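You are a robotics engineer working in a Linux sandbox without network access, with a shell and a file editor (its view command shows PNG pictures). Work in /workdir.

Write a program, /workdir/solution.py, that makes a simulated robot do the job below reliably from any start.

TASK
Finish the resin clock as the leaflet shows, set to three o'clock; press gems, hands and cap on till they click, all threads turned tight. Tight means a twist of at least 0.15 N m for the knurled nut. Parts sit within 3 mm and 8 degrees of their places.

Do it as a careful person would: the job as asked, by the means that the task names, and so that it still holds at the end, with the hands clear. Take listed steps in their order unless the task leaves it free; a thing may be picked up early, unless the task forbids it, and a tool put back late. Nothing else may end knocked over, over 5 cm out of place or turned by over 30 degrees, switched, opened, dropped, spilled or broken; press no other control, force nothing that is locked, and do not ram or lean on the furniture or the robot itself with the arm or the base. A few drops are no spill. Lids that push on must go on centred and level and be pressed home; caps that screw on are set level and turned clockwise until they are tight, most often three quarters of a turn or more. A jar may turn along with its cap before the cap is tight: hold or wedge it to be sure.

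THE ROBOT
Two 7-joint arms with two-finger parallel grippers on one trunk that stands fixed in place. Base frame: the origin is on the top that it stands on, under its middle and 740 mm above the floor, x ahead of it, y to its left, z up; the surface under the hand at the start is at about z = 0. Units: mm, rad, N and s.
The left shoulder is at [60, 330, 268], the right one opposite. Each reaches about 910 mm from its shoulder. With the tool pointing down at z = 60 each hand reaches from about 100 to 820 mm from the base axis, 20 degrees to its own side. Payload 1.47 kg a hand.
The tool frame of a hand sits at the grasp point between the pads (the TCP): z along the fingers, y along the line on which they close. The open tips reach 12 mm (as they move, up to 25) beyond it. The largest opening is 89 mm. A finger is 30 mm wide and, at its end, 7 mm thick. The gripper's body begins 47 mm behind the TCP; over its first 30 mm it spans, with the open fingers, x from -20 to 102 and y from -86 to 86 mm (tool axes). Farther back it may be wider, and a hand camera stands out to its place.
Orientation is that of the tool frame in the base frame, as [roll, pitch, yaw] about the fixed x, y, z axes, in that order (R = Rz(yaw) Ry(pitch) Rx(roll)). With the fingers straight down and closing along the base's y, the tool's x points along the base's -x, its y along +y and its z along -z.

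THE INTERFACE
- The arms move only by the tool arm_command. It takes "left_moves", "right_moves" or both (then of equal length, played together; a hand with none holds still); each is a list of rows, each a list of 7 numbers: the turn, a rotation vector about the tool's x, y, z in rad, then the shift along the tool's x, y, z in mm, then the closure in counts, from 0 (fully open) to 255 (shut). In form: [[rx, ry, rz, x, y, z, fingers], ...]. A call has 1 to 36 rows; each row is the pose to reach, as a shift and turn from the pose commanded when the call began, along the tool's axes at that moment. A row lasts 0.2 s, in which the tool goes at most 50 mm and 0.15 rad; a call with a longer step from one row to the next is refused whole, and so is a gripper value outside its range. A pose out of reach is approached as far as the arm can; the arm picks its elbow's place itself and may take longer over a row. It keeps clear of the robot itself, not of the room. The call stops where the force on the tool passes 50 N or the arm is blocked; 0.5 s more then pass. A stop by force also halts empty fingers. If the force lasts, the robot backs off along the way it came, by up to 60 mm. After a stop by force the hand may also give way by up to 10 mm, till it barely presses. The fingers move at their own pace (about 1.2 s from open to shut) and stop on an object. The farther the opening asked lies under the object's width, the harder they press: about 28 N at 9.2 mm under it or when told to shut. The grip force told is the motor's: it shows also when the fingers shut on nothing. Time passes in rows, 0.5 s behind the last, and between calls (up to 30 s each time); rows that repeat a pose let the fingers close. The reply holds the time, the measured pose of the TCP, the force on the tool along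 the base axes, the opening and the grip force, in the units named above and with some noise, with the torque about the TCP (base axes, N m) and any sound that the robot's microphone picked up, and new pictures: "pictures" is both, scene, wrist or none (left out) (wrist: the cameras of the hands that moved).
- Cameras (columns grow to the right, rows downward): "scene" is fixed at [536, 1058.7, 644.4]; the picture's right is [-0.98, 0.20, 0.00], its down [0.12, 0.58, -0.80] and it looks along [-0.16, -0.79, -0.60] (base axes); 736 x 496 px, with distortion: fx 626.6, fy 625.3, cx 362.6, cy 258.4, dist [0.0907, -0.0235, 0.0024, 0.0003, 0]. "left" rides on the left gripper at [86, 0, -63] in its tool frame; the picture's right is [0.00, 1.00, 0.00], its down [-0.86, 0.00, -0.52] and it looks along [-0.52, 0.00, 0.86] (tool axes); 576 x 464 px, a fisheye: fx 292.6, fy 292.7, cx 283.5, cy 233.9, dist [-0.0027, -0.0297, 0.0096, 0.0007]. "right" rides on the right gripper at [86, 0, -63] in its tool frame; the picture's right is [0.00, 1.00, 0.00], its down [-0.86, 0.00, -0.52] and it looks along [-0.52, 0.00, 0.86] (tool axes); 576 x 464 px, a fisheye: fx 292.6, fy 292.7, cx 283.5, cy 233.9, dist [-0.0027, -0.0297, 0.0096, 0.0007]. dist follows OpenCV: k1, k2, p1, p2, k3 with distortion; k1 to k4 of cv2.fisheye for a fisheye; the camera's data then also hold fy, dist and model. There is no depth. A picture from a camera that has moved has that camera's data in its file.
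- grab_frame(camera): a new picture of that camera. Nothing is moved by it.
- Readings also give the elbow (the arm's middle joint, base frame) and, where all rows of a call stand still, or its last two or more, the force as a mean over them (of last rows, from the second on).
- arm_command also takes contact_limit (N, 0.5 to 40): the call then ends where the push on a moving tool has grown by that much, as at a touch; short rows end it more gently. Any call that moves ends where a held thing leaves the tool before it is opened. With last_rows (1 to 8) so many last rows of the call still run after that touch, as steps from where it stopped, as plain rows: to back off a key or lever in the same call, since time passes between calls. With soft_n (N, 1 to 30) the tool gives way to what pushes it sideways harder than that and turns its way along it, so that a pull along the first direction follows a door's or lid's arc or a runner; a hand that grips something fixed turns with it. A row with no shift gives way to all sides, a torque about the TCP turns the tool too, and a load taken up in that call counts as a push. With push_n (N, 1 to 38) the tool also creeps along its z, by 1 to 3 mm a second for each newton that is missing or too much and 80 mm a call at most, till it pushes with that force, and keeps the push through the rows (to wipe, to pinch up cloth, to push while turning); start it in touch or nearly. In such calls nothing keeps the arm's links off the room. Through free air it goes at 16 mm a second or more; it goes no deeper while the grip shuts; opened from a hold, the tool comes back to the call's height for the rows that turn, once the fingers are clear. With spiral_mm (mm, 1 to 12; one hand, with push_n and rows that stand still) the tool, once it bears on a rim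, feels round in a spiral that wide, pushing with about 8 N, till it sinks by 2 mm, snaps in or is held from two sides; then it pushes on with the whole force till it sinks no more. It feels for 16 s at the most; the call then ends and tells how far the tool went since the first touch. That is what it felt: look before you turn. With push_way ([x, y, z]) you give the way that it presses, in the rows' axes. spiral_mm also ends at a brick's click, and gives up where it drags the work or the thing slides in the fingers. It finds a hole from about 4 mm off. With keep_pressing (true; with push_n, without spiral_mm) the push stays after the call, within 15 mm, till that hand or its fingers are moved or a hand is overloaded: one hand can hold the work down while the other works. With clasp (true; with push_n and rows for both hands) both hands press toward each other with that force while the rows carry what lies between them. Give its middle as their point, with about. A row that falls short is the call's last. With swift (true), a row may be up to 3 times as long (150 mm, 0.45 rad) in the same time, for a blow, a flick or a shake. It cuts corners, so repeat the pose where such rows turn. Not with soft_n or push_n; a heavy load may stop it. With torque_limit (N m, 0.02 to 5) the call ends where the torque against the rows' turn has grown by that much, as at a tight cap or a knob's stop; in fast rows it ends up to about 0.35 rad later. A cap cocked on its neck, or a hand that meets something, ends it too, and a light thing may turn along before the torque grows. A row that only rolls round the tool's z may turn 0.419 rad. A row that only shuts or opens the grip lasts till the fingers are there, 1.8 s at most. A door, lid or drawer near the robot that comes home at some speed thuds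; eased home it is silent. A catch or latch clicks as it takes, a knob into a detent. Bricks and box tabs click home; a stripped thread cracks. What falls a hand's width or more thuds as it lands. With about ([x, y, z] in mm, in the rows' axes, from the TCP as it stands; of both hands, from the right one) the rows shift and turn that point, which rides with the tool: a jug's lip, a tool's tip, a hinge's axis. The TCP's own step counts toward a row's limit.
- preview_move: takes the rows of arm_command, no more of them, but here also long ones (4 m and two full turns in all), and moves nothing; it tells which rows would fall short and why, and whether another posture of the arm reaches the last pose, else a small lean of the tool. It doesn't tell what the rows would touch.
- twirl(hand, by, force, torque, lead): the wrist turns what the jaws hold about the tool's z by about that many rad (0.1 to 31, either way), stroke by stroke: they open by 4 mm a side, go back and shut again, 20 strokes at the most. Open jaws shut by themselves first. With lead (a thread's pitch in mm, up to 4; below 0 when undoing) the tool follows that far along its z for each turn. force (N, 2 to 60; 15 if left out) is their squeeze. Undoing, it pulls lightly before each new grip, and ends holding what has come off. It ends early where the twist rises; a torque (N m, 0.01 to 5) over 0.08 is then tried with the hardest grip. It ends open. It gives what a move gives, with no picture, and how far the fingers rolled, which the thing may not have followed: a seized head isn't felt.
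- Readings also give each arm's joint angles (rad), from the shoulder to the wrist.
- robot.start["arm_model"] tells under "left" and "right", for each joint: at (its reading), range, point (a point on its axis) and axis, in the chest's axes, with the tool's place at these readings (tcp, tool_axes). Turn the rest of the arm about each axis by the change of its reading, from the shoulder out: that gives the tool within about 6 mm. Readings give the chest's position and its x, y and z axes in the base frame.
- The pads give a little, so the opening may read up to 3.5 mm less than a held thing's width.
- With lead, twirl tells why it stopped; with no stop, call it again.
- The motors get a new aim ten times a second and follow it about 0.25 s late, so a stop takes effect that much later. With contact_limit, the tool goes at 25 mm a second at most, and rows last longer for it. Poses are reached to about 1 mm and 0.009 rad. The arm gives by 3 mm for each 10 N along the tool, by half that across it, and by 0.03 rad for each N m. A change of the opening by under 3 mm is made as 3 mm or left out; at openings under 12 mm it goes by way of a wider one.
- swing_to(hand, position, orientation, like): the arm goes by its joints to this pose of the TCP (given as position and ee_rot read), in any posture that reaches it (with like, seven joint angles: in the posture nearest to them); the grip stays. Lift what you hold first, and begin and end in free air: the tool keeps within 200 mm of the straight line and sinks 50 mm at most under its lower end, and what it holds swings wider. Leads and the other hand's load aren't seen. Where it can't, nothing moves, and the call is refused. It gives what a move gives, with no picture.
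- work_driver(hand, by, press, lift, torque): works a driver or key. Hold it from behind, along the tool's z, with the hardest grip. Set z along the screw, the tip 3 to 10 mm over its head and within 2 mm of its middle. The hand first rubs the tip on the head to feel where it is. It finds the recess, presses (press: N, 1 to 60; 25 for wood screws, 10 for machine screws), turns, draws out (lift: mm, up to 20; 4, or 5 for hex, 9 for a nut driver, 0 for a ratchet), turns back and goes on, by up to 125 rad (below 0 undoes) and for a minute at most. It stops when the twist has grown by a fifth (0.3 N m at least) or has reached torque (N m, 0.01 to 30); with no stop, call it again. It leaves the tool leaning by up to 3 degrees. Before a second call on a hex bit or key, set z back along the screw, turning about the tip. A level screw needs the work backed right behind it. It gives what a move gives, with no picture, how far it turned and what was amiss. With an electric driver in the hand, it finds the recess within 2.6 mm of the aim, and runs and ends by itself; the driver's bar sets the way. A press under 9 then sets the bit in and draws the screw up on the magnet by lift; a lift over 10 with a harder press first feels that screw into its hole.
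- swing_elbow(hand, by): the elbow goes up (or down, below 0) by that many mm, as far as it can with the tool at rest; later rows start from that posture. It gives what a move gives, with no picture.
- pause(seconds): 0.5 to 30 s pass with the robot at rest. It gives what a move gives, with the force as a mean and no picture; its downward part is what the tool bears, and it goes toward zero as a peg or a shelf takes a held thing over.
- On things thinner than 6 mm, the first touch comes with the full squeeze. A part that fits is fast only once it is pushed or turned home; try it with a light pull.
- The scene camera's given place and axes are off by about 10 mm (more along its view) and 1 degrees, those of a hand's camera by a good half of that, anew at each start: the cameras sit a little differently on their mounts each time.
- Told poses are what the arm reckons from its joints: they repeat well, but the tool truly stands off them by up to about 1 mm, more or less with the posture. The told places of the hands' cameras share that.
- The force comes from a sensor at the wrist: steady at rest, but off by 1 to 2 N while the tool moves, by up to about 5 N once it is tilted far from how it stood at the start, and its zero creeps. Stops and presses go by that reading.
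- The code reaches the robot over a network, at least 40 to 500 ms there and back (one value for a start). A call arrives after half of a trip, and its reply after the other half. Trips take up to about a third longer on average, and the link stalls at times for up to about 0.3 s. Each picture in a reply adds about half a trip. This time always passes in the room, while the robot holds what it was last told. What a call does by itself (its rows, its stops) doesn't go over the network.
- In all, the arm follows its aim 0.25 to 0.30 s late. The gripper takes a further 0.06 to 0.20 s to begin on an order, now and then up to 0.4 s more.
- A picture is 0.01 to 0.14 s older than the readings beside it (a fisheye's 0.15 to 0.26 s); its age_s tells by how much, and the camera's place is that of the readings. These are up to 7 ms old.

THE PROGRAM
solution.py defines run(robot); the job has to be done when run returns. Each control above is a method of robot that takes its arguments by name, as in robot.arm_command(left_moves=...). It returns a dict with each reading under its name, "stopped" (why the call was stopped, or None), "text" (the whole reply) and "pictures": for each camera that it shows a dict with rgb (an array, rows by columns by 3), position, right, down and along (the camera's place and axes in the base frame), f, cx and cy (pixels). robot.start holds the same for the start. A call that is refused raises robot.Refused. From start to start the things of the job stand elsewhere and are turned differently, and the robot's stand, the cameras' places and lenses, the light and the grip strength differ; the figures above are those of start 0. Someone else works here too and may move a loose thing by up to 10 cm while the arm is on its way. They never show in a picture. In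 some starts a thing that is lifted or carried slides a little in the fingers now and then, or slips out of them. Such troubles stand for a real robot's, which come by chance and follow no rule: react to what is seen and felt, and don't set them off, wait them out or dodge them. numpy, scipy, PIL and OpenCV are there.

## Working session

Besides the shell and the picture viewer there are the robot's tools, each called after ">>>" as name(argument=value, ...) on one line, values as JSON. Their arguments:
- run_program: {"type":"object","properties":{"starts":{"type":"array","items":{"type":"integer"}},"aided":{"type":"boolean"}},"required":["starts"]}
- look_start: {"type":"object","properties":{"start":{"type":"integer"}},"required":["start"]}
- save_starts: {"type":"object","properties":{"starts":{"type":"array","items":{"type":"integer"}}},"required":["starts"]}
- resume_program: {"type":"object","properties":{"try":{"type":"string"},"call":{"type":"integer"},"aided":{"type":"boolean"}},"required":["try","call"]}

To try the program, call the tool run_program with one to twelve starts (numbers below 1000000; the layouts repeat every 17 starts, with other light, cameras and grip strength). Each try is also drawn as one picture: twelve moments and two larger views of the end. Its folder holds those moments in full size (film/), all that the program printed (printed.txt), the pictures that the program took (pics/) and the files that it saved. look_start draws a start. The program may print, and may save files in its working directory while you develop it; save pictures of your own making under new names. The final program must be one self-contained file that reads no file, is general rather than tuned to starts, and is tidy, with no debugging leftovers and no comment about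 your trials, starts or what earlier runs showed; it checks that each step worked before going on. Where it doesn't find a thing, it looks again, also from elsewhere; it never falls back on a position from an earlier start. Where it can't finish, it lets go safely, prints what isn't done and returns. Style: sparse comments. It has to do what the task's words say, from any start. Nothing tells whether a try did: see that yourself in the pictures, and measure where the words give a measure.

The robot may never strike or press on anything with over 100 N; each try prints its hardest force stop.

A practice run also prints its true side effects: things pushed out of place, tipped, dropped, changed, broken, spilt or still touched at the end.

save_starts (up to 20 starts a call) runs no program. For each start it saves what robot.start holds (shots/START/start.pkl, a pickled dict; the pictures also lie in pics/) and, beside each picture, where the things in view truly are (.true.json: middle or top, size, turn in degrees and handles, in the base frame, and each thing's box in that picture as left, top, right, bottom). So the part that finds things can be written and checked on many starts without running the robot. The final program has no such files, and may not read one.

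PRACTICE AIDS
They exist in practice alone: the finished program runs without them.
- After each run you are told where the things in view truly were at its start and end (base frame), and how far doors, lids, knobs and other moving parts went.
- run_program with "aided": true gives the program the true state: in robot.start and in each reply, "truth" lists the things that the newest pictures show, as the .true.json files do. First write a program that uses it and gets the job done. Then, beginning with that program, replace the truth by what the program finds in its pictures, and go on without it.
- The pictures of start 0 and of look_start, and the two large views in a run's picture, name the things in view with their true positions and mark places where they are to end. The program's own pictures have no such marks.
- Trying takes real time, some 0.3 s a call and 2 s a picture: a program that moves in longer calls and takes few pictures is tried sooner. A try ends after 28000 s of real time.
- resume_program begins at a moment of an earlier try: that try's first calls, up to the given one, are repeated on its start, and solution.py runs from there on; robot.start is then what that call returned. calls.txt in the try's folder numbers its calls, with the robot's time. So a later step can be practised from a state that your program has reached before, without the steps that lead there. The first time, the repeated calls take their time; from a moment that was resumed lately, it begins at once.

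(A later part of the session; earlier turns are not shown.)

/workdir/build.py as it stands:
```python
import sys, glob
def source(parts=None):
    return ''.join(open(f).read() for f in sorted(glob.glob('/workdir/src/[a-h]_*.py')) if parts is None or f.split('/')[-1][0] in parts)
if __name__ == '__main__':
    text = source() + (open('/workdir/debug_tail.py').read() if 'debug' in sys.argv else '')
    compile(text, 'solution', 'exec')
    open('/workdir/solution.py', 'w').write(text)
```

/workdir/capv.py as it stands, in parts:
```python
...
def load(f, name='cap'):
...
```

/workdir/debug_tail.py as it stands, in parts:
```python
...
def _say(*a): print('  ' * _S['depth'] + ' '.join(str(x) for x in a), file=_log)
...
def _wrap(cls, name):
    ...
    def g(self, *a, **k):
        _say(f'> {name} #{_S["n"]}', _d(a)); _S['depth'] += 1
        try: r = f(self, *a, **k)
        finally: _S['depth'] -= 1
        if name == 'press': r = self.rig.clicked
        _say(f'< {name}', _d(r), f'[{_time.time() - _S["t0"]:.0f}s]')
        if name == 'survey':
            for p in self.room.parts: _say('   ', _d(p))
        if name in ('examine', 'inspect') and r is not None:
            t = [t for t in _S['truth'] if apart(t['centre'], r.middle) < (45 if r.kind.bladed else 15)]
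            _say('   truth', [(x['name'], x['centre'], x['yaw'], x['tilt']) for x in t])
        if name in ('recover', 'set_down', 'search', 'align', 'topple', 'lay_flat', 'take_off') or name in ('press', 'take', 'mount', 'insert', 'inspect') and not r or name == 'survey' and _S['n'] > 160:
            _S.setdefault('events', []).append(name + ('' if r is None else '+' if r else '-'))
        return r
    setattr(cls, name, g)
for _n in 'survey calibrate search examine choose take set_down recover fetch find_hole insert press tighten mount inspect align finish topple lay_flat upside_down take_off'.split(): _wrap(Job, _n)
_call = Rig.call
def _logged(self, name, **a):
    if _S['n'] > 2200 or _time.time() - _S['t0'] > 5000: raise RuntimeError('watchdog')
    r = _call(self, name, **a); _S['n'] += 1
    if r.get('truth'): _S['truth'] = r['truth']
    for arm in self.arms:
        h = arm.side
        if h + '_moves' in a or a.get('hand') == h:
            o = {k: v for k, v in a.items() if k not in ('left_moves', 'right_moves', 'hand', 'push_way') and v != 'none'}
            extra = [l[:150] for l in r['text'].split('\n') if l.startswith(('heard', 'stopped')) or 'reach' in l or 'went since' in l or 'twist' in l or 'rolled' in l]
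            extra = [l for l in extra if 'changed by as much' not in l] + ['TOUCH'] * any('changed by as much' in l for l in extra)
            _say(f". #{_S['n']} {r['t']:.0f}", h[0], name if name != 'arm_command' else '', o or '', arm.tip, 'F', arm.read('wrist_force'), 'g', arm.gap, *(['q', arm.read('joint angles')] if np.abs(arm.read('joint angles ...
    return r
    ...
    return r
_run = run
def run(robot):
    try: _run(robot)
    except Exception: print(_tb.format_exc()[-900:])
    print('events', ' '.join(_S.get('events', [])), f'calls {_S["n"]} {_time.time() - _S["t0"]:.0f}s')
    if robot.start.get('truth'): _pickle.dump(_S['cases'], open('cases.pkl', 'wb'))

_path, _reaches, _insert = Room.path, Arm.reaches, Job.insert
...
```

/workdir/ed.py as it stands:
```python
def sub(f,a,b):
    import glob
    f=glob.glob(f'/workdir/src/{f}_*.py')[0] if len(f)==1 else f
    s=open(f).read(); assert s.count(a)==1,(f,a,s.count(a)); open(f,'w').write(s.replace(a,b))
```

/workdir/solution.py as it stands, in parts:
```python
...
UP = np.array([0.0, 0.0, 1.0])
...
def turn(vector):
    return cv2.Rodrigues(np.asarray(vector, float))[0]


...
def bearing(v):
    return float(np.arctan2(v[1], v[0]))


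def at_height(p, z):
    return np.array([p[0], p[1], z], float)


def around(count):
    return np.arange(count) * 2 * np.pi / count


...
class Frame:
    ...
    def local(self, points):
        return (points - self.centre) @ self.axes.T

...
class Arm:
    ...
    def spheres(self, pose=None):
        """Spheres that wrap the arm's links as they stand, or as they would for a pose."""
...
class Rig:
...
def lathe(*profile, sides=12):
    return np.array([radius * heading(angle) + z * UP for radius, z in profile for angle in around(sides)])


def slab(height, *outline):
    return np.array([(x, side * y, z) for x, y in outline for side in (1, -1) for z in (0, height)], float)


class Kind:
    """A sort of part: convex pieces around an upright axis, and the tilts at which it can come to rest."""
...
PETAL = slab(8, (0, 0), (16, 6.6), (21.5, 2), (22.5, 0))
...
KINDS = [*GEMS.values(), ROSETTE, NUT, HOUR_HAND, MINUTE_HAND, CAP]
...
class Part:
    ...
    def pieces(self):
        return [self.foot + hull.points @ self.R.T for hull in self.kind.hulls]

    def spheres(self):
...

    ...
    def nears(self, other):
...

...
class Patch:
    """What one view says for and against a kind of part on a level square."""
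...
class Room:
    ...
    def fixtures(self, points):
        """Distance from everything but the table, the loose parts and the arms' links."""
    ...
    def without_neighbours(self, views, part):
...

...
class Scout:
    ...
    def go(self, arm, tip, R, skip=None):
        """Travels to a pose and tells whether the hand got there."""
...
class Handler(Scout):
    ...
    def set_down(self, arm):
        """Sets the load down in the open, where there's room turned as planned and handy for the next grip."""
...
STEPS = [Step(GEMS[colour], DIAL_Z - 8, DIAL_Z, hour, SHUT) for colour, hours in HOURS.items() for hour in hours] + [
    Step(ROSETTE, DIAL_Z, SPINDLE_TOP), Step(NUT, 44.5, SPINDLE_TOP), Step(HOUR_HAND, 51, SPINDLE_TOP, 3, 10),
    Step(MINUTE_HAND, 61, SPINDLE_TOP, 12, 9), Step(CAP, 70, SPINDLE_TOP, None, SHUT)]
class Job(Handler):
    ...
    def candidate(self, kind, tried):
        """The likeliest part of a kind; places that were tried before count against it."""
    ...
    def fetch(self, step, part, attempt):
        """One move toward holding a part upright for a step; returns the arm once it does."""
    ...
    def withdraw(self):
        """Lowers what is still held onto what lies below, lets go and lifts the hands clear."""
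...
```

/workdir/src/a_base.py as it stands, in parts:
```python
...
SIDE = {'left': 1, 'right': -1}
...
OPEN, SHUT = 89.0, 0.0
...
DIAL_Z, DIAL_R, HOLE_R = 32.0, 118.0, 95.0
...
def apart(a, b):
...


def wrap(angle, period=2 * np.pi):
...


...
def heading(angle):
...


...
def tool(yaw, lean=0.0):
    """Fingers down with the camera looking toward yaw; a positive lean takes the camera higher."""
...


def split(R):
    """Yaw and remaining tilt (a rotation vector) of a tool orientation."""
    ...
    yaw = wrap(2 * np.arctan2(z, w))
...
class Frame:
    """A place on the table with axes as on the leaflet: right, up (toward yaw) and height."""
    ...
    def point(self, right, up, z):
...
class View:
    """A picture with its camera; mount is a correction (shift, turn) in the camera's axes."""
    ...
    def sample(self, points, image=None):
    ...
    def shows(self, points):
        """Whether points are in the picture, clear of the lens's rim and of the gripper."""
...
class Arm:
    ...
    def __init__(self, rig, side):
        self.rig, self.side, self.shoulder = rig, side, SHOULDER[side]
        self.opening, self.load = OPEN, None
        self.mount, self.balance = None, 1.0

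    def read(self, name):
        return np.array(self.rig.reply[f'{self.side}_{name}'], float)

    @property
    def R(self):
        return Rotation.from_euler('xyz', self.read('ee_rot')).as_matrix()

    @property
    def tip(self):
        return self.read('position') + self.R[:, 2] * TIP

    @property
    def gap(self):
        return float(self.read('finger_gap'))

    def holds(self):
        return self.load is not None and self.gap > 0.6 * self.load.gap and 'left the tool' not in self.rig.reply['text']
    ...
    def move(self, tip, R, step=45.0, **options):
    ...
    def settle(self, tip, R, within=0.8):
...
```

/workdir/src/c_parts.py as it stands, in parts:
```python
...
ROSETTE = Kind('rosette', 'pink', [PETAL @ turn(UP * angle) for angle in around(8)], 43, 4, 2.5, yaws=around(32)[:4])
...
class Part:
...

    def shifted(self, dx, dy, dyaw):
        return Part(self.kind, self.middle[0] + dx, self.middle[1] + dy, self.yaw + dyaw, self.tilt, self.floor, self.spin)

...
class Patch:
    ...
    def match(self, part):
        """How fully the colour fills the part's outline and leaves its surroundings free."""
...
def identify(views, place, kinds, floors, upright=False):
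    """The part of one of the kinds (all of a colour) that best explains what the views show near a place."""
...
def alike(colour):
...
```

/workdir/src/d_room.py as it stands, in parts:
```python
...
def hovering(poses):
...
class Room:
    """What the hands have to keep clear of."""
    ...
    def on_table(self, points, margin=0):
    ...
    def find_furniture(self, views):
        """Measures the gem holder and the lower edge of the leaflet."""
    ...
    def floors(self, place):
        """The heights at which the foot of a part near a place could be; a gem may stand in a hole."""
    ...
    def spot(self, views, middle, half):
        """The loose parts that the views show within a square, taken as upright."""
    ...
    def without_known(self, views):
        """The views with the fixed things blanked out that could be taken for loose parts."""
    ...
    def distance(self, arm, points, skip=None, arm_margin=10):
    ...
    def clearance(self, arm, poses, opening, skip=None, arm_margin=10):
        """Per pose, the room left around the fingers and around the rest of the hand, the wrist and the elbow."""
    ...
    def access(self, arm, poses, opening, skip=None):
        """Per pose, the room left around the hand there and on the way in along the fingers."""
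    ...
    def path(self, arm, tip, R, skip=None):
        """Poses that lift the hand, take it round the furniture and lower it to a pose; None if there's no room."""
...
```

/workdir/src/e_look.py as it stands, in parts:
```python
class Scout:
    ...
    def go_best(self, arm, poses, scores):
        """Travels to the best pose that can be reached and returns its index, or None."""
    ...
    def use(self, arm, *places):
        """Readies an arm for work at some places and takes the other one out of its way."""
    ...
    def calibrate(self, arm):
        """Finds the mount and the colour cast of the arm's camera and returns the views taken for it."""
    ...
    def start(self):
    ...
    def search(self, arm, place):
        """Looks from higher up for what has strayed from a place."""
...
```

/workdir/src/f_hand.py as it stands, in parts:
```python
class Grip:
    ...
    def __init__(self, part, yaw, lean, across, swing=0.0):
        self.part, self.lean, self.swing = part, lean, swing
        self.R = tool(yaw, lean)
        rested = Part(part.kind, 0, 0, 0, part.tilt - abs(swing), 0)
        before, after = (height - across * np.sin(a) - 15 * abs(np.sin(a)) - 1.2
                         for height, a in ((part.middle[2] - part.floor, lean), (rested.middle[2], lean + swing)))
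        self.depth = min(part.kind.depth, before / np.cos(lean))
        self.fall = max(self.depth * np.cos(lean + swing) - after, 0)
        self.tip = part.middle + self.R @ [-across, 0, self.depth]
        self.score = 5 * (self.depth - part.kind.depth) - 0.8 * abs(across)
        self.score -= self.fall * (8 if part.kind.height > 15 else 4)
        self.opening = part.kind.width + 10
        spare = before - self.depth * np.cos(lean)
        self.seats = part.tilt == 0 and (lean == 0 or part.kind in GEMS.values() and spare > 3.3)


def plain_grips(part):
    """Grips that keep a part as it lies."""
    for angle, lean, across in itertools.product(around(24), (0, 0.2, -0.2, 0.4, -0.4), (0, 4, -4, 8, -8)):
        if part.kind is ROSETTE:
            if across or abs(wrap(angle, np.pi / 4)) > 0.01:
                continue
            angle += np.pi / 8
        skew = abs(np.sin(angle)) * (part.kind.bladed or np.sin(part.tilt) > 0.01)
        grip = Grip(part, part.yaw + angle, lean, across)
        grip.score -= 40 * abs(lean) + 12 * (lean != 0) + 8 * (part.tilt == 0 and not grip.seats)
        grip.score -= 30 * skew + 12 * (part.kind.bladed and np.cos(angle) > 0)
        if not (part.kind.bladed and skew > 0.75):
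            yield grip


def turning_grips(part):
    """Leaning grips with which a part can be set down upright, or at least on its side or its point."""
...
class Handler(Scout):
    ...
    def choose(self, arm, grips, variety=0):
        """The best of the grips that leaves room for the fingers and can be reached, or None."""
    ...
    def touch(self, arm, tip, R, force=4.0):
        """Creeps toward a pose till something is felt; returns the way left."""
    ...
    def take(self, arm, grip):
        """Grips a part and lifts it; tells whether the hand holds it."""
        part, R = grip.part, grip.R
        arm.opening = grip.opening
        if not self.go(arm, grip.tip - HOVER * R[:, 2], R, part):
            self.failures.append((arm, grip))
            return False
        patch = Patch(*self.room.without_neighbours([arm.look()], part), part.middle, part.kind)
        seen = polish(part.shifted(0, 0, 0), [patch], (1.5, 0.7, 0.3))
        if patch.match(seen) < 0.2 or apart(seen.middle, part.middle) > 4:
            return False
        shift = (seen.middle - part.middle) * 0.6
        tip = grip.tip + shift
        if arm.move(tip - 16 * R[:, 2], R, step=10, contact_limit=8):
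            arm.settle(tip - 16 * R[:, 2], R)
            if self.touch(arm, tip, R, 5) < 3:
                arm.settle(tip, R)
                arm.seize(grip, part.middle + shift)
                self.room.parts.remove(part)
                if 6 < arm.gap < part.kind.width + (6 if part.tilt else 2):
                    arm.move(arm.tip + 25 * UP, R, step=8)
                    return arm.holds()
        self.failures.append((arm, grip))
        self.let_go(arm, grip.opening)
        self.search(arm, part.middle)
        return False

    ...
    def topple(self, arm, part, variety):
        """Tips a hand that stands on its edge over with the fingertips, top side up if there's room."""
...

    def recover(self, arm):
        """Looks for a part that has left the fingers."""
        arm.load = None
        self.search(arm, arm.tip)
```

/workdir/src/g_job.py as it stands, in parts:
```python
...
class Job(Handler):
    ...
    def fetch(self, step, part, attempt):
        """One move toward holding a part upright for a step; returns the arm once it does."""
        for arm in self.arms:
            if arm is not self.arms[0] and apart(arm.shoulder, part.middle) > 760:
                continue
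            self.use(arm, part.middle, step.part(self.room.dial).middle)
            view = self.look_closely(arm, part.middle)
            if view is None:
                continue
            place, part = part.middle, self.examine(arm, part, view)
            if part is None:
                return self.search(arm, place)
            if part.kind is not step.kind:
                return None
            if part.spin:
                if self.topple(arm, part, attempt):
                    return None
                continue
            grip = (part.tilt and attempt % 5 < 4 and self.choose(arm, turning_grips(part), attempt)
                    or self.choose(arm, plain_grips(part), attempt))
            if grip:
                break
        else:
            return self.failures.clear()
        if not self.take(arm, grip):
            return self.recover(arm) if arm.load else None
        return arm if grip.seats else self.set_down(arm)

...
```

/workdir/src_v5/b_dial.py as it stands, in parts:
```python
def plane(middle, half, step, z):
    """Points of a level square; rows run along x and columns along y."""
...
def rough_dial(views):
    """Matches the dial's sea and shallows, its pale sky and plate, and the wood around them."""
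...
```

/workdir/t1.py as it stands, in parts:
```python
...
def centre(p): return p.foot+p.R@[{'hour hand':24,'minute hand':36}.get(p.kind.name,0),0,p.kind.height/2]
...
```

```bash
cd /workdir; cat > mp.py <<'E'
import cv2, numpy as np, glob, json, sys
d=glob.glob(f'runs/{int(sys.argv[1]):03d}_start{sys.argv[2]}')[0]+'/pics/'
t=[]
for n in sys.argv[3:]:
    f=glob.glob(d+f'{int(n):03d}_*.png')[0]; im=cv2.imread(f)[60:360,108:468]; j=json.load(open(f[:-4]+'.json'))
    cv2.putText(im,n+' '+str([round(x) for x in j['position']]),(5,20),0,.55,(0,255,255),2); t.append(im)
while len(t)%4: t.append(t[0]*0)
cv2.imwrite('v/mp.png',np.vstack([np.hstack(t[r:r+4]) for r in range(0,len(t),4)]))
E
python3 mp.py 59 1003 121 128 143 241 248 253 257 261 460 467 471 475 724 729 733 738
```

```text
(no output)
```

View /workdir/v/mp.png

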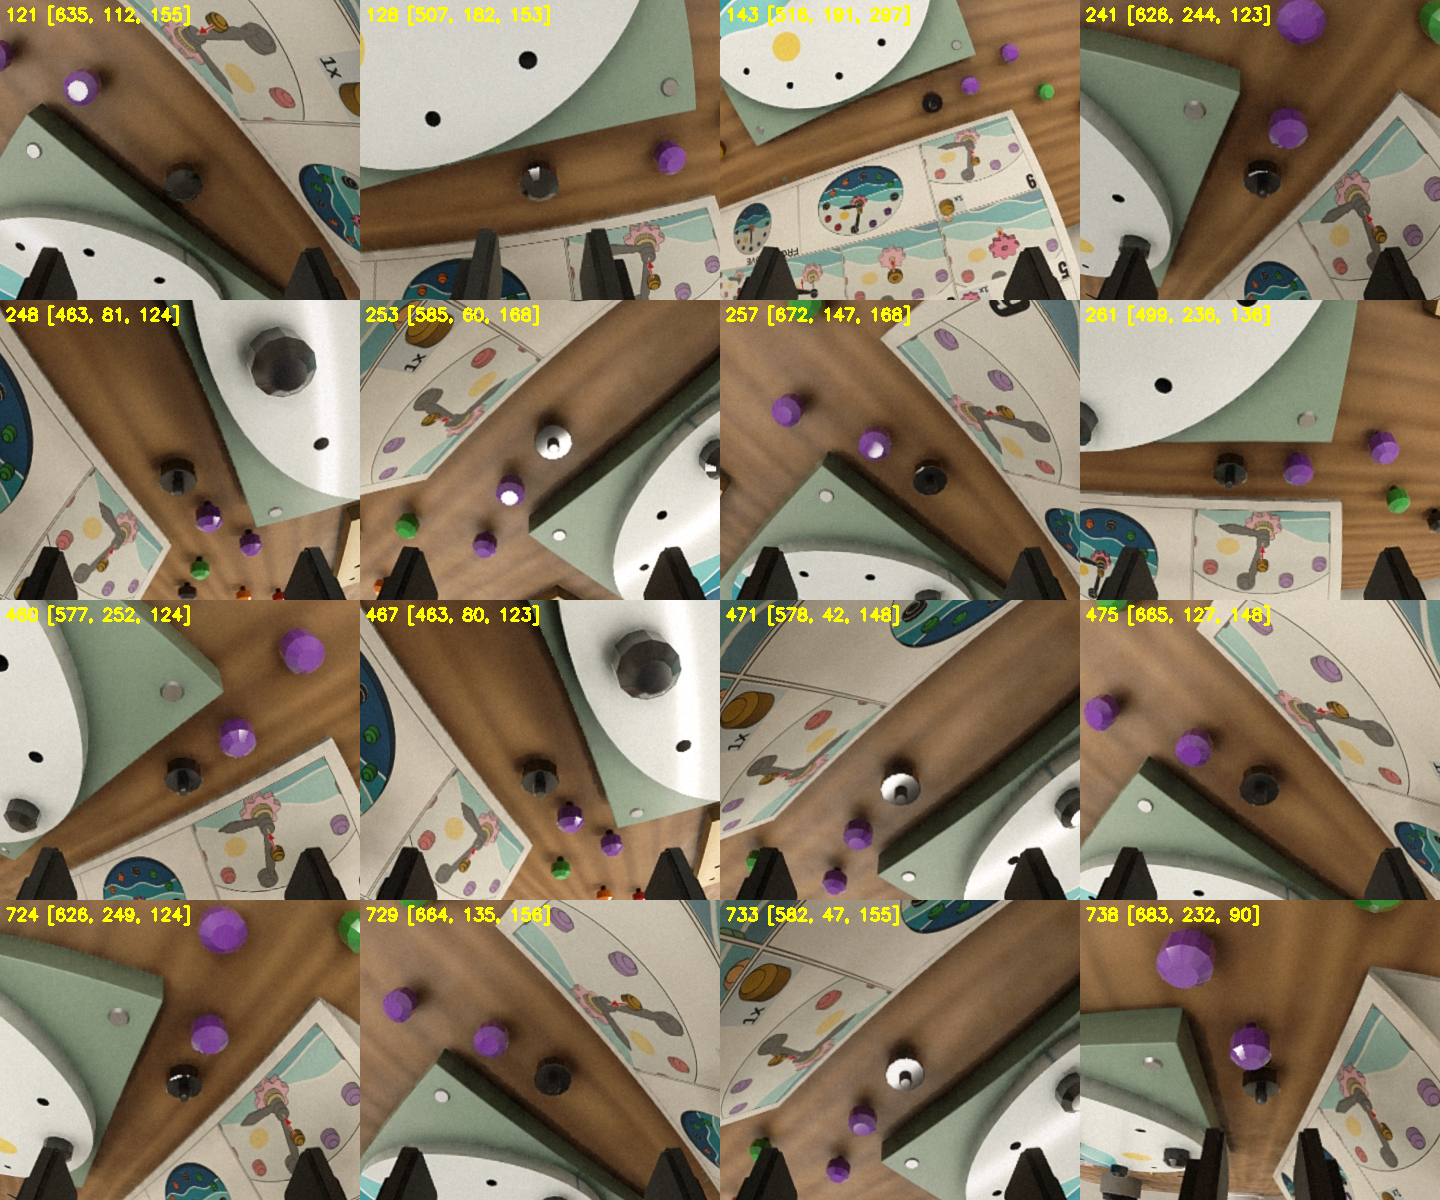

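```bash
cd /workdir; cat > replay.py <<'E'
import glob, json, numpy as np, cv2, build, pickle, os
ns = {}; exec(build.source(), ns); globals().update(ns)
np.set_printoptions(suppress=True, precision=1, linewidth=200)
def D(x):
    return None if x is None else f'<{x.kind.name} {x.middle} yaw {np.degrees(x.yaw) % 360:.0f} tilt {np.degrees(x.tilt):.0f} sp {np.degrees(x.spin):.0f} fl {x.floor:.0f} m {x.match:.2f} s {x.score:.0f} mg {x.margin:.0f}>'
class Replay:
    def __init__(s, run, start):
        s.dir = glob.glob(f'/workdir/runs/{run:03d}_start{start}')[0]
        s.files = {int(f.split('/')[-1].split('_')[0]): f for f in glob.glob(s.dir + '/pics/*.png') if '000_' not in f.split('/')[-1][:4]}
        ns_ = sorted(s.files); cache = s.dir + '/replay.pkl'
        if not os.path.exists(cache):
            dial = rough_dial([View(s.pic(n)) for n in ns_[:10]]); cal = {}
            for side in SIDE:
                mine = [n for n in ns_[:16] if side in s.files[n]][:5]
                mount, d = calibrate([View(s.pic(n)) for n in mine], dial)
                vs = [View(s.pic(n), mount) for n in mine]; sky = plane(d.point(-35, 60, 0), 15, 3.0, DIAL_Z)
                cal[side] = (mount, 210 / np.median(np.vstack([v.sample(sky)[v.shows(sky)] for v in vs]), 0), (*d.centre[:2], d.yaw))
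            s.cal = cal; main = 'left' if 'left' in s.files[ns_[12]] else 'right'
            room = Room([], Frame(*cal[main][2])); room.find_furniture([s.view(n) for n in ns_[:20]])
            pickle.dump((cal, main, [(*f.centre[:2], f.yaw) for f in (room.holder, room.leaflet)]), open(cache, 'wb'))
        s.cal, s.main, fr = pickle.load(open(cache, 'rb'))
        s.room = Room([], Frame(*s.cal[s.main][2])); s.room.holder, s.room.leaflet = (Frame(*f) for f in fr)
    def pic(s, n):
        f = s.files[n]; j = json.load(open(f[:-4] + '.json')); j['rgb'] = cv2.imread(f)[..., ::-1].copy(); return j
    def view(s, n, gap=89.0):
        mount, bal, _ = s.cal['left' if 'left' in s.files[n] else 'right']
        return View(s.pic(n), mount, bal, gap)
E
cat > t24.py <<'E'
from replay import *
import time
r = Replay(59, 1003); place = np.array([578, 128, 9.])
for names in ((241, 248, 253, 257, 261), (460, 467, 471, 475, 479), (631, 638), (649, 655, 659, 663, 668), (724, 729, 733)):
    vs = [r.view(n) for n in names]
    print(names, [D(p) for p in r.room.spot(vs[:2], place, 60) if p.kind.colour == 'black'])
    for k in (2, 3):
      for kind in alike('black'):
        t = time.time(); print('    ', k, D(identify(r.room.without_known(vs[:k]), place, [kind], r.room.floors(place))), f'{time.time() - t:.1f}s')
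r = Replay(59, 1009); place = np.array([503, -228, 9.]); print(r.room.dial.centre, r.room.leaflet.centre, r.room.leaflet.yaw)
for names in ((839, 845), (853, 858), (867, 872)):
    vs = [r.view(n) for n in names]
    print(names, [D(p) for p in r.room.spot(vs[:2], place, 60) if p.kind.colour == 'pink'], D(identify(r.room.without_known(vs), place, [ROSETTE], r.room.floors(place))))
E
python3 t24.py
```

```text
(241, 248, 253, 257, 261) ['<black gem [490.7 123.3  32.5] yaw 0 tilt 0 sp 0 fl 20 m 0.43 s 57 mg 44>']
     2 <black gem [578.7 128.4   8.5] yaw 0 tilt 180 sp 0 fl 0 m 0.82 s 256 mg 42> 0.3s
     2 <hour hand [577.3 125.7   8. ] yaw 318 tilt 90 sp 90 fl 0 m 0.37 s 286 mg 26> 0.5s
     2 <minute hand [577.3 128.7   8. ] yaw 212 tilt 90 sp 90 fl 0 m 0.39 s 258 mg 1> 0.6s
     3 <black gem [578.4 128.3   8.5] yaw 0 tilt 180 sp 0 fl 0 m 0.86 s 246 mg 114> 0.4s
     3 <hour hand [580.2 126.5   8. ] yaw 321 tilt 90 sp 90 fl 0 m 0.38 s 200 mg 31> 0.7s
     3 <minute hand [578.  128.7   8. ] yaw 48 tilt 90 sp -90 fl 0 m 0.43 s 186 mg 8> 0.8s
(460, 467, 471, 475, 479) ['<black gem [575.3 128.   12.5] yaw 0 tilt 0 sp 0 fl 0 m 0.69 s 171 mg 3>']
     2 <black gem [578.3 128.4   8.5] yaw 0 tilt 180 sp 0 fl 0 m 0.84 s 274 mg 58> 0.3s
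     2 <hour hand [576.5 126.2   8. ] yaw 150 tilt 90 sp -90 fl 0 m 0.35 s 238 mg 3> 0.5s
     2 <minute hand [578.3 129.5   8. ] yaw 218 tilt 90 sp 90 fl 0 m 0.43 s 271 mg 5> 0.6s
     3 <black gem [578.7 128.    8.5] yaw 0 tilt 180 sp 0 fl 0 m 0.86 s 258 mg 94> 0.4s
     3 <hour hand [578.  125.3   8. ] yaw 315 tilt 90 sp 90 fl 0 m 0.34 s 180 mg 18> 0.7s
     3 <minute hand [578.  129.5   8. ] yaw 39 tilt 90 sp -90 fl 0 m 0.45 s 200 mg 21> 0.8s
(631, 638) []
     2 <black gem [578.4 128.7   8.5] yaw 0 tilt 180 sp 0 fl 0 m 0.83 s 259 mg 31> 0.3s
     2 <hour hand [577.3 125.    8. ] yaw 319 tilt 90 sp 90 fl 0 m 0.37 s 284 mg 17> 0.5s
     2 <minute hand [578.  129.2   8. ] yaw 212 tilt 90 sp 90 fl 0 m 0.39 s 256 mg 6> 0.6s
     3 <black gem [578.4 128.7   8.5] yaw 0 tilt 180 sp 0 fl 0 m 0.83 s 259 mg 31> 0.3s
     3 <hour hand [577.3 125.    8. ] yaw 319 tilt 90 sp 90 fl 0 m 0.37 s 284 mg 17> 0.5s
     3 <minute hand [578.  129.2   8. ] yaw 212 tilt 90 sp 90 fl 0 m 0.39 s 256 mg 6> 0.6s
(649, 655, 659, 663, 668) ['<minute hand [578.3 128.    4.5] yaw 296 tilt 0 sp 0 fl 0 m 0.43 s 183 mg 25>']
     2 <black gem [578.  128.4   8.5] yaw 0 tilt 180 sp 0 fl 0 m 0.85 s 281 mg 51> 0.3s
     2 <hour hand [577.3 125.1   8. ] yaw 321 tilt 90 sp 90 fl 0 m 0.36 s 277 mg 20> 0.5s
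     2 <minute hand [577.7 129.2   8. ] yaw 216 tilt 90 sp 90 fl 0 m 0.42 s 279 mg 4> 0.6s
     3 <black gem [578.7 128.    8.5] yaw 0 tilt 180 sp 0 fl 0 m 0.86 s 250 mg 97> 0.4s
     3 <hour hand [577.3 125.3   8. ] yaw 316 tilt 90 sp 90 fl 0 m 0.34 s 192 mg 14> 0.7s
     3 <minute hand [578.  129.5   8. ] yaw 38 tilt 90 sp -90 fl 0 m 0.44 s 203 mg 22> 0.9s
(724, 729, 733) ['<black gem [581.3 132.2  12.5] yaw 0 tilt 0 sp 0 fl 0 m 0.74 s 247 mg 223>']
     2 <black gem [580.7 129.5  11. ] yaw 307 tilt 45 sp 0 fl 0 m 0.88 s 284 mg 29> 0.3s
     2 <hour hand [577.  125.7   8. ] yaw 316 tilt 90 sp 90 fl 0 m 0.34 s 213 mg 4> 0.5s
     2 <minute hand [577.3 128.8   8. ] yaw 46 tilt 90 sp -90 fl 0 m 0.44 s 232 mg 8> 0.6s
     3 <black gem [579.1 128.    8.5] yaw 0 tilt 180 sp 0 fl 0 m 0.85 s 225 mg 44> 0.5s
     3 <hour hand [578.  125.4   8. ] yaw 359 tilt 90 sp 90 fl 0 m 0.33 s 153 mg 9> 0.7s
     3 <minute hand [577.2 128.8   8. ] yaw 44 tilt 90 sp -90 fl 0 m 0.47 s 168 mg 26> 0.9s
[ 359.9 -170.1    0. ] [ 535.9 -198.2    0. ] -0.05301351171931901
(839, 845) ['<rosette [ 502.8 -229.5    4. ] yaw 22 tilt 0 sp 0 fl 0 m 0.52 s 839 mg inf>'] <rosette [ 502.3 -228.     4. ] yaw 13 tilt 0 sp 0 fl 0 m 0.51 s 974 mg inf>
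(853, 858) ['<rosette [ 502.4 -232.4    4. ] yaw 17 tilt 0 sp 0 fl 0 m 0.50 s 952 mg inf>'] <rosette [ 502.6 -232.5    4. ] yaw 18 tilt 0 sp 0 fl 0 m 0.50 s 1127 mg inf>
(867, 872) ['<rosette [ 503.1 -229.5    4. ] yaw 338 tilt 0 sp 0 fl 0 m 0.53 s 868 mg inf>'] <rosette [ 502.7 -228.     4. ] yaw 11 tilt 0 sp 0 fl 0 m 0.52 s 995 mg inf>
```

```bash
cd /workdir; cp -r src src_v6; cp solution.py solution_v6.py; python3 - <<'E'
from ed import sub
sub('c', '''    """A sort of part: convex pieces around an upright axis, and the tilts at which it can come to rest."""

    def __init__(self, name, colour, pieces, width, middle, depth, tilts=(0,), yaws=(0,), blade=(), squat=False):
''', '''    """A sort of part: convex pieces around an upright axis, and the tilts at which it can lie free or propped up."""

    def __init__(self, name, colour, pieces, width, middle, depth, tilts=(0,), props=(), yaws=(0,), blade=(), squat=False):
''')
sub('c', """        self.rests = [(tilt, 0.0) for tilt in np.radians(tilts)] + on_edge
""", """        self.rests = [(tilt, 0.0) for tilt in np.radians(tilts)] + on_edge
        self.props = [(tilt, 0.0) for tilt in np.radians(props)]
""")
sub('c', "        return self.yaws if len(self.yaws) > 1 or np.sin(tilt) < 0.01 else around(8)", "        return self.yaws if self.bladed or np.sin(tilt) < 0.01 else around(8)")
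sub('c', """    pieces = [lathe((8, 0), (8, 9)), slab(1.5, *outline)]
    return Kind(name, 'black', pieces, 16, 4.5, 2.0, (0, overturned), around(36), outline)
""", """    pieces, props = [lathe((8, 0), (8, 9)), slab(1.5, *outline)], (-40, -20, 18, 152, 195, 220)
    return Kind(name, 'black', pieces, 16, 4.5, 2.0, (0, overturned), props, around(36), outline)
""")
sub('c', """PETAL = slab(8, (0, 0), (16, 6.6), (21.5, 2), (22.5, 0))
ROSETTE = Kind('rosette', 'pink', [PETAL @ turn(UP * angle) for angle in around(8)], 43, 4, 2.5, yaws=around(32)[:4])
NUT = Kind('nut', 'brass', [lathe((12, 0), (12, 9), sides=16)], 24, 4.5, 1.2, (0, 90), squat=True)
""", """PETALS = [slab(8, (0, 0), (16, 6.6), (21.5, 2), (22.5, 0)) @ turn(UP * angle) for angle in around(8)]
ROSETTE = Kind('rosette', 'pink', PETALS, 43, 4, 2.5, props=(18, 35, 55, 80), yaws=around(32)[:4])
NUT = Kind('nut', 'brass', [lathe((12, 0), (12, 9), sides=16)], 24, 4.5, 1.2, (0, 90), (35, 60), squat=True)
""")
sub('c', """        self.score = self.match = self.margin = 0.0
""", """        self.propped = any(abs(np.sin(tilt) - np.sin(prop)) < 1e-6 for prop, _ in kind.props)
        self.score = self.match = self.margin = 0.0
""")
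sub('c', '''def identify(views, place, kinds, floors, upright=False):
    """The part of one of the kinds (all of a colour) that best explains what the views show near a place."""
    fits = []
    for kind in kinds:
        patches = [Patch(view, place, kind) for view in views]
        for (tilt, spin), floor in itertools.product(kind.rests[:1 if upright and kind is not NUT else None], floors):
''', '''def identify(views, place, options, floors, rough=False):
    """The part that best explains what the views show near a place; options maps kinds to the ways they may lie."""
    fits = []
    for kind, rests in options.items():
        patches = [Patch(view, place, kind) for view in views]
        for (tilt, spin), floor in itertools.product(rests, floors):
''')
sub('c', "(np.clip(part.match, 0.1, 0.6) / 0.6 if upright else 1)", "(np.clip(part.match, 0.1, 0.6) / 0.6 if rough else 1)")
sub('c', '''def pieces_of(parts):
    return [piece for part in parts for piece in part.pieces()]


def alike(colour):
    return [kind for kind in KINDS if kind.colour == colour]
''', '''def recognise(views, place, colour, floors):
    """The part of a colour near a place, taken as upright unless it clearly lies otherwise."""
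    kinds = [kind for kind in KINDS if kind.colour == colour]
    part = identify(views, place, {kind: kind.rests[:2 if kind is NUT else 1] for kind in kinds}, floors, rough=True)
    if 0.2 < part.match < 0.6 and part.score > 20:
        other = identify(views, place, {kind: kind.rests + kind.props for kind in kinds}, floors, rough=True)
        if other.match > max(0.6, part.match + 0.1):
            return other
    return part


def pieces_of(parts):
    return [piece for part in parts for piece in part.pieces()]
''')
sub('d', '''"""The loose parts that the views show within a square, taken as upright."""''', '''"""The loose parts that the views show within a square."""''')
sub('d', "fits.append((identify(best, place, alike(colour), self.floors(place), upright=True), place, best))", "fits.append((recognise(best, place, colour, self.floors(place)), place, best))")
sub('d', "part = identify(rest, place, alike(part.kind.colour), self.floors(place), upright=True)", "part = recognise(rest, place, part.kind.colour, self.floors(place))")
sub('d', """    def without_known(self, views):
""", '''    def crowded(self, part):
        """Whether there is something near enough to prop a part up."""
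        near = self.fixtures(at_height(part.middle, 5)) < part.kind.length + 10
        return near or any(other is not part and other.nears(part) for other in self.parts)

    def without_known(self, views):
''')
sub('e', """        return identify(self.room.without_neighbours(views, part), part.middle, [part.kind], self.room.floors(part.middle))
""", """        rests = part.kind.rests + (part.kind.props if self.room.crowded(part) else [])
        floors = set().union(*(self.room.floors(sphere) for sphere in part.spheres()[[0, -1], :3]))
        return identify(self.room.without_neighbours(views, part), part.middle, {part.kind: rests}, floors)
""")
E
grep -n "alike\|identify" src/*.py debug_tail.py; cat > t24.py <<'E'
from replay import *
import time
r = Replay(59, 1003); place = np.array([578, 128, 9.])
for names in ((241, 248), (460, 467), (631, 638), (649, 655), (724, 729), (143, 148), (641, 646)):
    vs = [r.view(n) for n in names]; t = time.time()
    print(names, [D(p) for p in r.room.spot(vs[:2], place, 60) if p.kind.colour == 'black'], f'{time.time() - t:.1f}s')
r = Replay(59, 1009); place = np.array([503, -228, 9.])
for names in ((832, 836), (839, 845), (853, 858), (867, 872)):
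    vs = [r.view(n) for n in names]
    print(names, [D(p) for p in r.room.spot(vs[:2], place, 60) if p.kind.colour == 'pink'], D(identify(r.room.without_known(vs), place, {ROSETTE: ROSETTE.rests + ROSETTE.props}, r.room.floors(place))))
E
python3 t24.py
```

```text
src/c_parts.py:213:def identify(views, place, options, floors, rough=False):
src/c_parts.py:235:    part = identify(views, place, {kind: kind.rests[:2 if kind is NUT else 1] for kind in kinds}, floors, rough=True)
src/c_parts.py:237:        other = identify(views, place, {kind: kind.rests + kind.props for kind in kinds}, floors, rough=True)
src/e_look.py:161:        return identify(self.room.without_neighbours(views, part), part.middle, {part.kind: rests}, floors)
src/e_look.py:183:        # The nut's faces look alike, so it is taken to lie the way it was left.
debug_tail.py:50:_identify = identify
debug_tail.py:51:def identify(views, place, kinds, floors, upright=False):
debug_tail.py:52:    r = _identify(views, place, kinds, floors, upright)
(241, 248) ['<black gem [578.7 128.4   8.5] yaw 0 tilt 180 sp 0 fl 0 m 0.82 s 256 mg 42>', '<black gem [490.7 123.3  32.5] yaw 0 tilt 0 sp 0 fl 20 m 0.43 s 57 mg 44>'] 10.9s
(460, 467) ['<black gem [575.3 128.   12.5] yaw 0 tilt 0 sp 0 fl 0 m 0.69 s 171 mg 3>'] 0.9s
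(631, 638) ['<black gem [578.6 128.7   8.5] yaw 0 tilt 180 sp 0 fl 0 m 0.82 s 256 mg 15>'] 3.6s
(649, 655) ['<black gem [578.  128.4   8.5] yaw 0 tilt 180 sp 0 fl 0 m 0.85 s 281 mg 51>'] 10.7s
(724, 729) ['<minute hand [525.3 127.5  61. ] yaw 184 tilt 18 sp 0 fl 32 m 0.80 s 520 mg 6>', '<black gem [581.3 132.2  12.5] yaw 0 tilt 0 sp 0 fl 0 m 0.74 s 247 mg 223>'] 13.3s
(143, 148) ['<black gem [578.  128.   12.5] yaw 0 tilt 0 sp 0 fl 0 m 0.75 s 174 mg 229>'] 4.8s
(641, 646) ['<black gem [579.1 127.7  12.5] yaw 0 tilt 0 sp 0 fl 0 m 0.64 s 122 mg 161>', '<minute hand [532.6 125.8   4.5] yaw 224 tilt 0 sp 0 fl 0 m 0.47 s 120 mg 232>'] 16.9s
(832, 836) ['<rosette [ 501.8 -230.7   16.2] yaw 332 tilt 35 sp 0 fl 0 m 0.78 s 1481 mg 126>'] <rosette [ 501.8 -230.3   16.2] yaw 330 tilt 35 sp 0 fl 0 m 0.80 s 1486 mg 132>
(839, 845) ['<rosette [ 502.4 -227.7   16.2] yaw 12 tilt 35 sp 0 fl 0 m 0.81 s 1345 mg 191>'] <rosette [ 502.  -227.7   16.2] yaw 12 tilt 35 sp 0 fl 0 m 0.81 s 1348 mg 184>
(853, 858) ['<rosette [ 503.2 -227.5   16.2] yaw 12 tilt 35 sp 0 fl 0 m 0.79 s 1478 mg 173>'] <rosette [ 503.4 -227.3   16.2] yaw 12 tilt 35 sp 0 fl 0 m 0.80 s 1471 mg 160>
(867, 872) ['<rosette [ 502.3 -227.7   16.2] yaw 12 tilt 35 sp 0 fl 0 m 0.81 s 1372 mg 184>'] <rosette [ 502.3 -227.7   16.2] yaw 11 tilt 35 sp 0 fl 0 m 0.80 s 1367 mg 185>
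```

```bash
cd /workdir; python3 - <<'E'
from ed import sub
sub('c', """        self.propped = any(abs(np.sin(tilt) - np.sin(prop)) < 1e-6 for prop, _ in kind.props)
""", "")
sub('c', """    def shifted(self, dx, dy, dyaw):
""", """    @property
    def propped(self):
        return any(np.isclose(np.sin(self.tilt), np.sin(tilt)) for tilt, _ in self.kind.props)

    def shifted(self, dx, dy, dyaw):
""")
sub('f', """        self.depth = min(part.kind.depth, before / np.cos(lean))
""", """        self.depth = min(part.kind.depth + 5 * (not part.kind.bladed and part.propped), before / np.cos(lean))
""")
sub('f', """        if part.kind is ROSETTE:
            if across or abs(wrap(angle, np.pi / 4)) > 0.01:
""", """        if part.kind is ROSETTE and part.tilt == 0:
            if abs(across) > 4 or abs(wrap(angle, np.pi / 4)) > 0.01:
""")
sub('f', """        if patch.match(seen) < 0.2 or apart(seen.middle, part.middle) > 4:
            return False
""", """        if patch.match(seen) < 0.2 or apart(seen.middle, part.middle) > 4:
            self.failures.append((arm, grip))
            return False
""")
sub('f', """    def recover(self, arm):
""", '''    def drag(self, arm, part, variety):
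        """Draws a part to where there's more room for a grip, with the fingertips pressed lightly on it."""
        spheres, ways = part.spheres(), np.array([30 * heading(angle) for angle in around(16)])
        track = spheres[:, :3] + np.linspace(0, 1, 5)[:, None, None, None] * ways[:, None]
        room = self.room.distance(arm, track, part) - spheres[:, 3]
        merit = np.minimum(room[-1, :, 0], 25) + 3 * np.minimum(room - np.minimum(room[0], 0), 0).min((0, 2))
        merit -= 15 * (self.room.floor(track[-1, :, 0]) != part.floor) + 99 * ~self.room.on_table(track[-1, :, 0], 20)
        top = part.middle + min(part.kind.middle, 8) * UP
        poses = [(top, tool(yaw)) for _ in ways for yaw in around(12)]
        ends = [(top + way, tool(yaw)) for way in ways for yaw in around(12)]
        arm.opening = SHUT
        fingers, rest = np.minimum(self.room.clearance(arm, poses, SHUT, part), self.room.clearance(arm, ends, SHUT, part))
        rest = np.minimum(rest, self.room.access(arm, poses, SHUT, part))
        scores = merit.repeat(12) + 3 * np.minimum(fingers, 3) + variety * self.rig.chance.random(len(poses))
        i = self.go_best(arm, hovering(poses), np.where((fingers > -2) & (rest > 3), scores, -np.inf))
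        if i is None:
            return False
        R = poses[i][1]
        arm.move(top + 16 * UP, R, step=10, contact_limit=4)
        arm.settle(at_height(top, arm.tip[2]), R)
        self.touch(arm, at_height(top, part.floor + 3), R)
        arm.move(arm.tip + ends[i][0] - top, R, step=2, push_n=4)
        arm.move(arm.tip + 30 * UP, R, step=8)
        self.search(arm, part.middle)
        return True

    def recover(self, arm):
''')
sub('g', """        for arm in self.arms:
            if arm is not self.arms[0] and apart(arm.shoulder, part.middle) > 760:
                continue
            self.use(arm, part.middle, step.part(self.room.dial).middle)
""", """        goal, stuck = step.part(self.room.dial).middle, []
        for arm in self.arms:
            if arm is not self.arms[0] and apart(arm.shoulder, part.middle) > 760:
                continue
            self.use(arm, part.middle, goal)
""")
sub('g', """            if part.spin:
                if self.topple(arm, part, attempt):
                    return None
                continue
            grip = (part.tilt and attempt % 5 < 4 and self.choose(arm, turning_grips(part), attempt)
                    or self.choose(arm, plain_grips(part), attempt))
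            if grip:
                break
        else:
            return self.failures.clear()
""", """            stuck.append(arm)
            if part.spin:
                if self.topple(arm, part, attempt):
                    return None
                continue
            turnable = part.tilt and not part.propped and attempt % 5 < 4
            grip = (turnable and self.choose(arm, turning_grips(part), attempt)
                    or self.choose(arm, plain_grips(part), attempt))
            if grip:
                break
        else:
            for arm in stuck[::-1]:
                self.use(arm, part.middle, goal)
                if self.drag(arm, part, attempt):
                    break
            return self.failures.clear()
""")
t = open('debug_tail.py').read()
a, b = t.index('_identify = identify'), t.index('_run = run')
t = t[:a] + t[b:]
t = t.replace("    if robot.start.get('truth'): _pickle.dump(_S['cases'], open('cases.pkl', 'wb'))\n", '')
t = t.replace("upside_down take_off'.split()", "upside_down take_off drag'.split()").replace("'lay_flat', 'take_off')", "'lay_flat', 'take_off', 'drag')")
open('debug_tail.py', 'w').write(t)
E
cat > t25.py <<'E'
import replay, glob, time, sys, numpy as np
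from replay import *
old = {}; exec(''.join(open(f).read() for f in sorted(glob.glob('/workdir/src_v6/[a-g]_*.py'))), old)
for s in range(1003, 1013):
    r = Replay(59, s); ns_ = sorted(r.files)[:20]
    vs = [r.view(n) for n in ns_]; t = time.time()
    new = r.room.spot(vs, r.room.dial.point(0, -60, 0), 560); t1 = time.time() - t
    room = old['Room']([], r.room.dial); room.holder, room.leaflet = r.room.holder, r.room.leaflet; t = time.time()
    was = room.spot(vs, r.room.dial.point(0, -60, 0), 560)
    same = lambda a, b: a.kind.name == b.kind.name and apart(a.middle, b.middle) < 1 and a.tilt == b.tilt
    print(s, len(was), len(new), f'{time.time() - t:.0f}s {t1:.0f}s', 'gone', [D(p) for p in was if not any(same(p, q) for q in new)], 'new', [D(p) for p in new if not any(same(p, q) for q in was)], flush=True)
E
python3 t25.py
```

```text
1003 17 18 19s 34s gone [] new ['<minute hand [-246.4  -30.3    6.4] yaw 223 tilt 195 sp 0 fl 0 m 0.73 s 618 mg 229>']
1004 17 18 22s 38s gone [] new ['<black gem [ 92.8 285.7  10.4] yaw 133 tilt 141 sp 0 fl 0 m 0.61 s 159 mg 72>']
1005 17 17 13s 21s gone ['<black gem [463.6 -39.4  12.5] yaw 0 tilt 0 sp 0 fl 0 m 0.47 s 35 mg 30>'] new ['<black gem [462.5 -38.5  11. ] yaw 136 tilt 90 sp 0 fl 0 m 0.64 s 128 mg 11>']
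1006 17 18 13s 18s gone [] new ['<hour hand [51.2  1.8  8.6] yaw 258 tilt 220 sp 0 fl 0 m 0.60 s 213 mg 42>']
1007 17 17 12s 13s gone [] new []
1008 17 17 11s 12s gone [] new []
1009 17 17 12s 12s gone [] new []
1010 17 18 19s 26s gone [] new ['<minute hand [-244.6  -30.2    6.4] yaw 224 tilt 195 sp 0 fl 0 m 0.69 s 650 mg 50>']
1011 17 17 13s 13s gone [] new []
1012 18 18 16s 28s gone [] new []
```

```bash
cd /workdir; python3 - <<'E'
from ed import sub
sub('c', '''def recognise(views, place, colour, floors):
    """The part of a colour near a place, taken as upright unless it clearly lies otherwise."""
    kinds = [kind for kind in KINDS if kind.colour == colour]
    part = identify(views, place, {kind: kind.rests[:2 if kind is NUT else 1] for kind in kinds}, floors, rough=True)
    if 0.2 < part.match < 0.6 and part.score > 20:
        other = identify(views, place, {kind: kind.rests + kind.props for kind in kinds}, floors, rough=True)
        if other.match > max(0.6, part.match + 0.1):
            return other
    return part


''', '')
sub('d', '''    def crowded(self, part):
        """Whether there is something near enough to prop a part up."""
        near = self.fixtures(at_height(part.middle, 5)) < part.kind.length + 10
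        return near or any(other is not part and other.nears(part) for other in self.parts)

''', '')
sub('d', '''    def spot(self, views, middle, half):
''', '''    def rests(self, kind, place):
        """The ways in which a part may lie at a place; near a step it may be propped up."""
        ring = place + (kind.length + 5) * np.array([heading(angle) for angle in around(24)])
        return kind.rests + (kind.props if self.floor(ring).any() else [])

    def recognise(self, views, place, colour):
        """The part of a colour near a place, taken as upright unless it clearly lies otherwise."""
        kinds, floors = [kind for kind in KINDS if kind.colour == colour], self.floors(place)
        part = identify(views, place, {kind: kind.rests[:2 if kind is NUT else 1] for kind in kinds}, floors, rough=True)
        if 0.2 < part.match < 0.6 and part.score > 20:
            other = identify(views, place, {kind: self.rests(kind, place) for kind in kinds}, floors, rough=True)
            if other.match > max(0.65, part.match + 0.1):
                return other
        return part

    def spot(self, views, middle, half):
''')
sub('d', "recognise(best, place, colour, self.floors(place))", "self.recognise(best, place, colour)")
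sub('d', "recognise(rest, place, part.kind.colour, self.floors(place))", "self.recognise(rest, place, part.kind.colour)")
sub('e', """        rests = part.kind.rests + (part.kind.props if self.room.crowded(part) else [])
""", """        options = {part.kind: self.room.rests(part.kind, part.middle)}
""")
sub('e', "part.middle, {part.kind: rests}, floors)", "part.middle, options, floors)")
E
cat > exp_edge.py <<'E'

def _truth(name):
    return [(x['centre'], x['yaw'], x['tilt']) for x in _S['truth'] if name in x['name']]
def _until(job, step):
    tried = []; job.failures.clear(); n0 = len(_S.get('events', []))
    for attempt in range(12):
        part = job.candidate(step.kind, tried); tried.append(part.middle)
        arm = job.fetch(step, part, attempt)
        if arm:
            _S['tally'].append(f'{attempt + 1}' + 'D' * _S.get('events', [])[n0:].count('drag+') + 'S' * _S.get('events', [])[n0:].count('survey')); return arm
    _S['tally'].append('FAIL')
def _run(robot):
    job = Job(Rig(robot)); job.start(); rng = np.random.default_rng(int(1000 * robot.start['left_joint angles'][0] ** 2 + robot.start['pictures']['left']['rgb'].sum())); _S['tally'] = []
    room = job.room
    for step, rounds in _PLAN:
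      _S['tally'].append('| ' + step.kind.name[:3])
      try:
        for k in range(rounds + 1):
            _say('=== ROUND', step.name, k)
            arm = _until(job, step)
            if not arm: break
            if k == rounds: arm.load.grip.swing = 0; job.set_down(arm); break
            for _ in range(60):
                u = rng.random(); side = rng.integers(4); along = rng.uniform(-1, 1); off = rng.uniform(-4, 14) + step.kind.bladed * rng.uniform(-15, 25)
                if u < 0.65: f, (a, b) = room.dial, (125, 125)
                elif u < 0.85: f, (a, b) = room.holder, (95, 70)
                if u < 0.85: p = f.point(*[(a + off, along * b), (-a - off, along * b), (along * a, b + off), (along * a, -b - off)][side], 0)
                else: p = room.dial.centre + (118 + off) * heading(room.dial.yaw + np.pi / 4 + side * np.pi / 2 + 0.2 * along)
                p = at_height(p, rng.choice([45, 70, 110])); R = tool(bearing(p - arm.shoulder) + np.pi + rng.uniform(-2, 2))
                if 260 < apart(p, arm.shoulder) < 640 and np.min(room.clearance(arm, [(p, R)], 55)) > 8 and job.go(arm, p, R): break
            arm.grip(step.kind.width + 14); arm.load = None; job.recover(arm)
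            t = min(_truth(step.kind.name) or [([0, 0, 0], 0, '?')], key=lambda t: apart(t[0], p))
            _say('   after', p, t, room.dial.local(np.array(t[0]))); _S['tally'].append(f'(z{t[0][2]:.0f}t{t[2]})')
      except Trouble as e:
        _S['tally'].append('TROUBLE ' + str(e)); job.withdraw()
    print('TALLY', *_S['tally'])
    job.withdraw()
_PLAN = ((STEPS[12], 3), (STEPS[14], 3), (STEPS[15], 3), (STEPS[13], 2), (STEPS[16], 1))
E
python3 build.py debug; cat exp_edge.py >> solution.py; python3 t24.py; python3 -c "
import solution"; rm -f log.txt
```

```text
(241, 248) ['<black gem [578.7 128.4   8.5] yaw 0 tilt 180 sp 0 fl 0 m 0.82 s 256 mg 42>', '<black gem [490.7 123.3  32.5] yaw 0 tilt 0 sp 0 fl 20 m 0.43 s 57 mg 44>'] 8.4s
(460, 467) ['<black gem [575.3 128.   12.5] yaw 0 tilt 0 sp 0 fl 0 m 0.69 s 171 mg 3>'] 0.6s
(631, 638) ['<black gem [578.6 128.7   8.5] yaw 0 tilt 180 sp 0 fl 0 m 0.82 s 256 mg 15>'] 2.9s
(649, 655) ['<black gem [578.  128.4   8.5] yaw 0 tilt 180 sp 0 fl 0 m 0.85 s 281 mg 51>'] 8.8s
(724, 729) ['<minute hand [525.3 127.5  61. ] yaw 184 tilt 18 sp 0 fl 32 m 0.80 s 520 mg 6>', '<black gem [581.3 132.2  12.5] yaw 0 tilt 0 sp 0 fl 0 m 0.74 s 247 mg 223>'] 11.0s
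(143, 148) ['<black gem [578.  128.   12.5] yaw 0 tilt 0 sp 0 fl 0 m 0.75 s 174 mg 229>'] 4.0s
(641, 646) ['<black gem [579.1 127.7  12.5] yaw 0 tilt 0 sp 0 fl 0 m 0.64 s 122 mg 161>', '<minute hand [532.6 125.8   4.5] yaw 224 tilt 0 sp 0 fl 0 m 0.47 s 120 mg 232>'] 14.6s
(832, 836) ['<rosette [ 501.8 -230.7   16.2] yaw 332 tilt 35 sp 0 fl 0 m 0.78 s 1481 mg 126>'] <rosette [ 501.8 -230.3   16.2] yaw 330 tilt 35 sp 0 fl 0 m 0.80 s 1486 mg 132>
(839, 845) ['<rosette [ 502.4 -227.7   16.2] yaw 12 tilt 35 sp 0 fl 0 m 0.81 s 1345 mg 191>'] <rosette [ 502.  -227.7   16.2] yaw 12 tilt 35 sp 0 fl 0 m 0.81 s 1348 mg 184>
(853, 858) ['<rosette [ 503.2 -227.5   16.2] yaw 12 tilt 35 sp 0 fl 0 m 0.79 s 1478 mg 173>'] <rosette [ 503.4 -227.3   16.2] yaw 12 tilt 35 sp 0 fl 0 m 0.80 s 1471 mg 160>
(867, 872) ['<rosette [ 502.3 -227.7   16.2] yaw 12 tilt 35 sp 0 fl 0 m 0.81 s 1372 mg 184>'] <rosette [ 502.3 -227.7   16.2] yaw 11 tilt 35 sp 0 fl 0 m 0.80 s 1367 mg 185>
```

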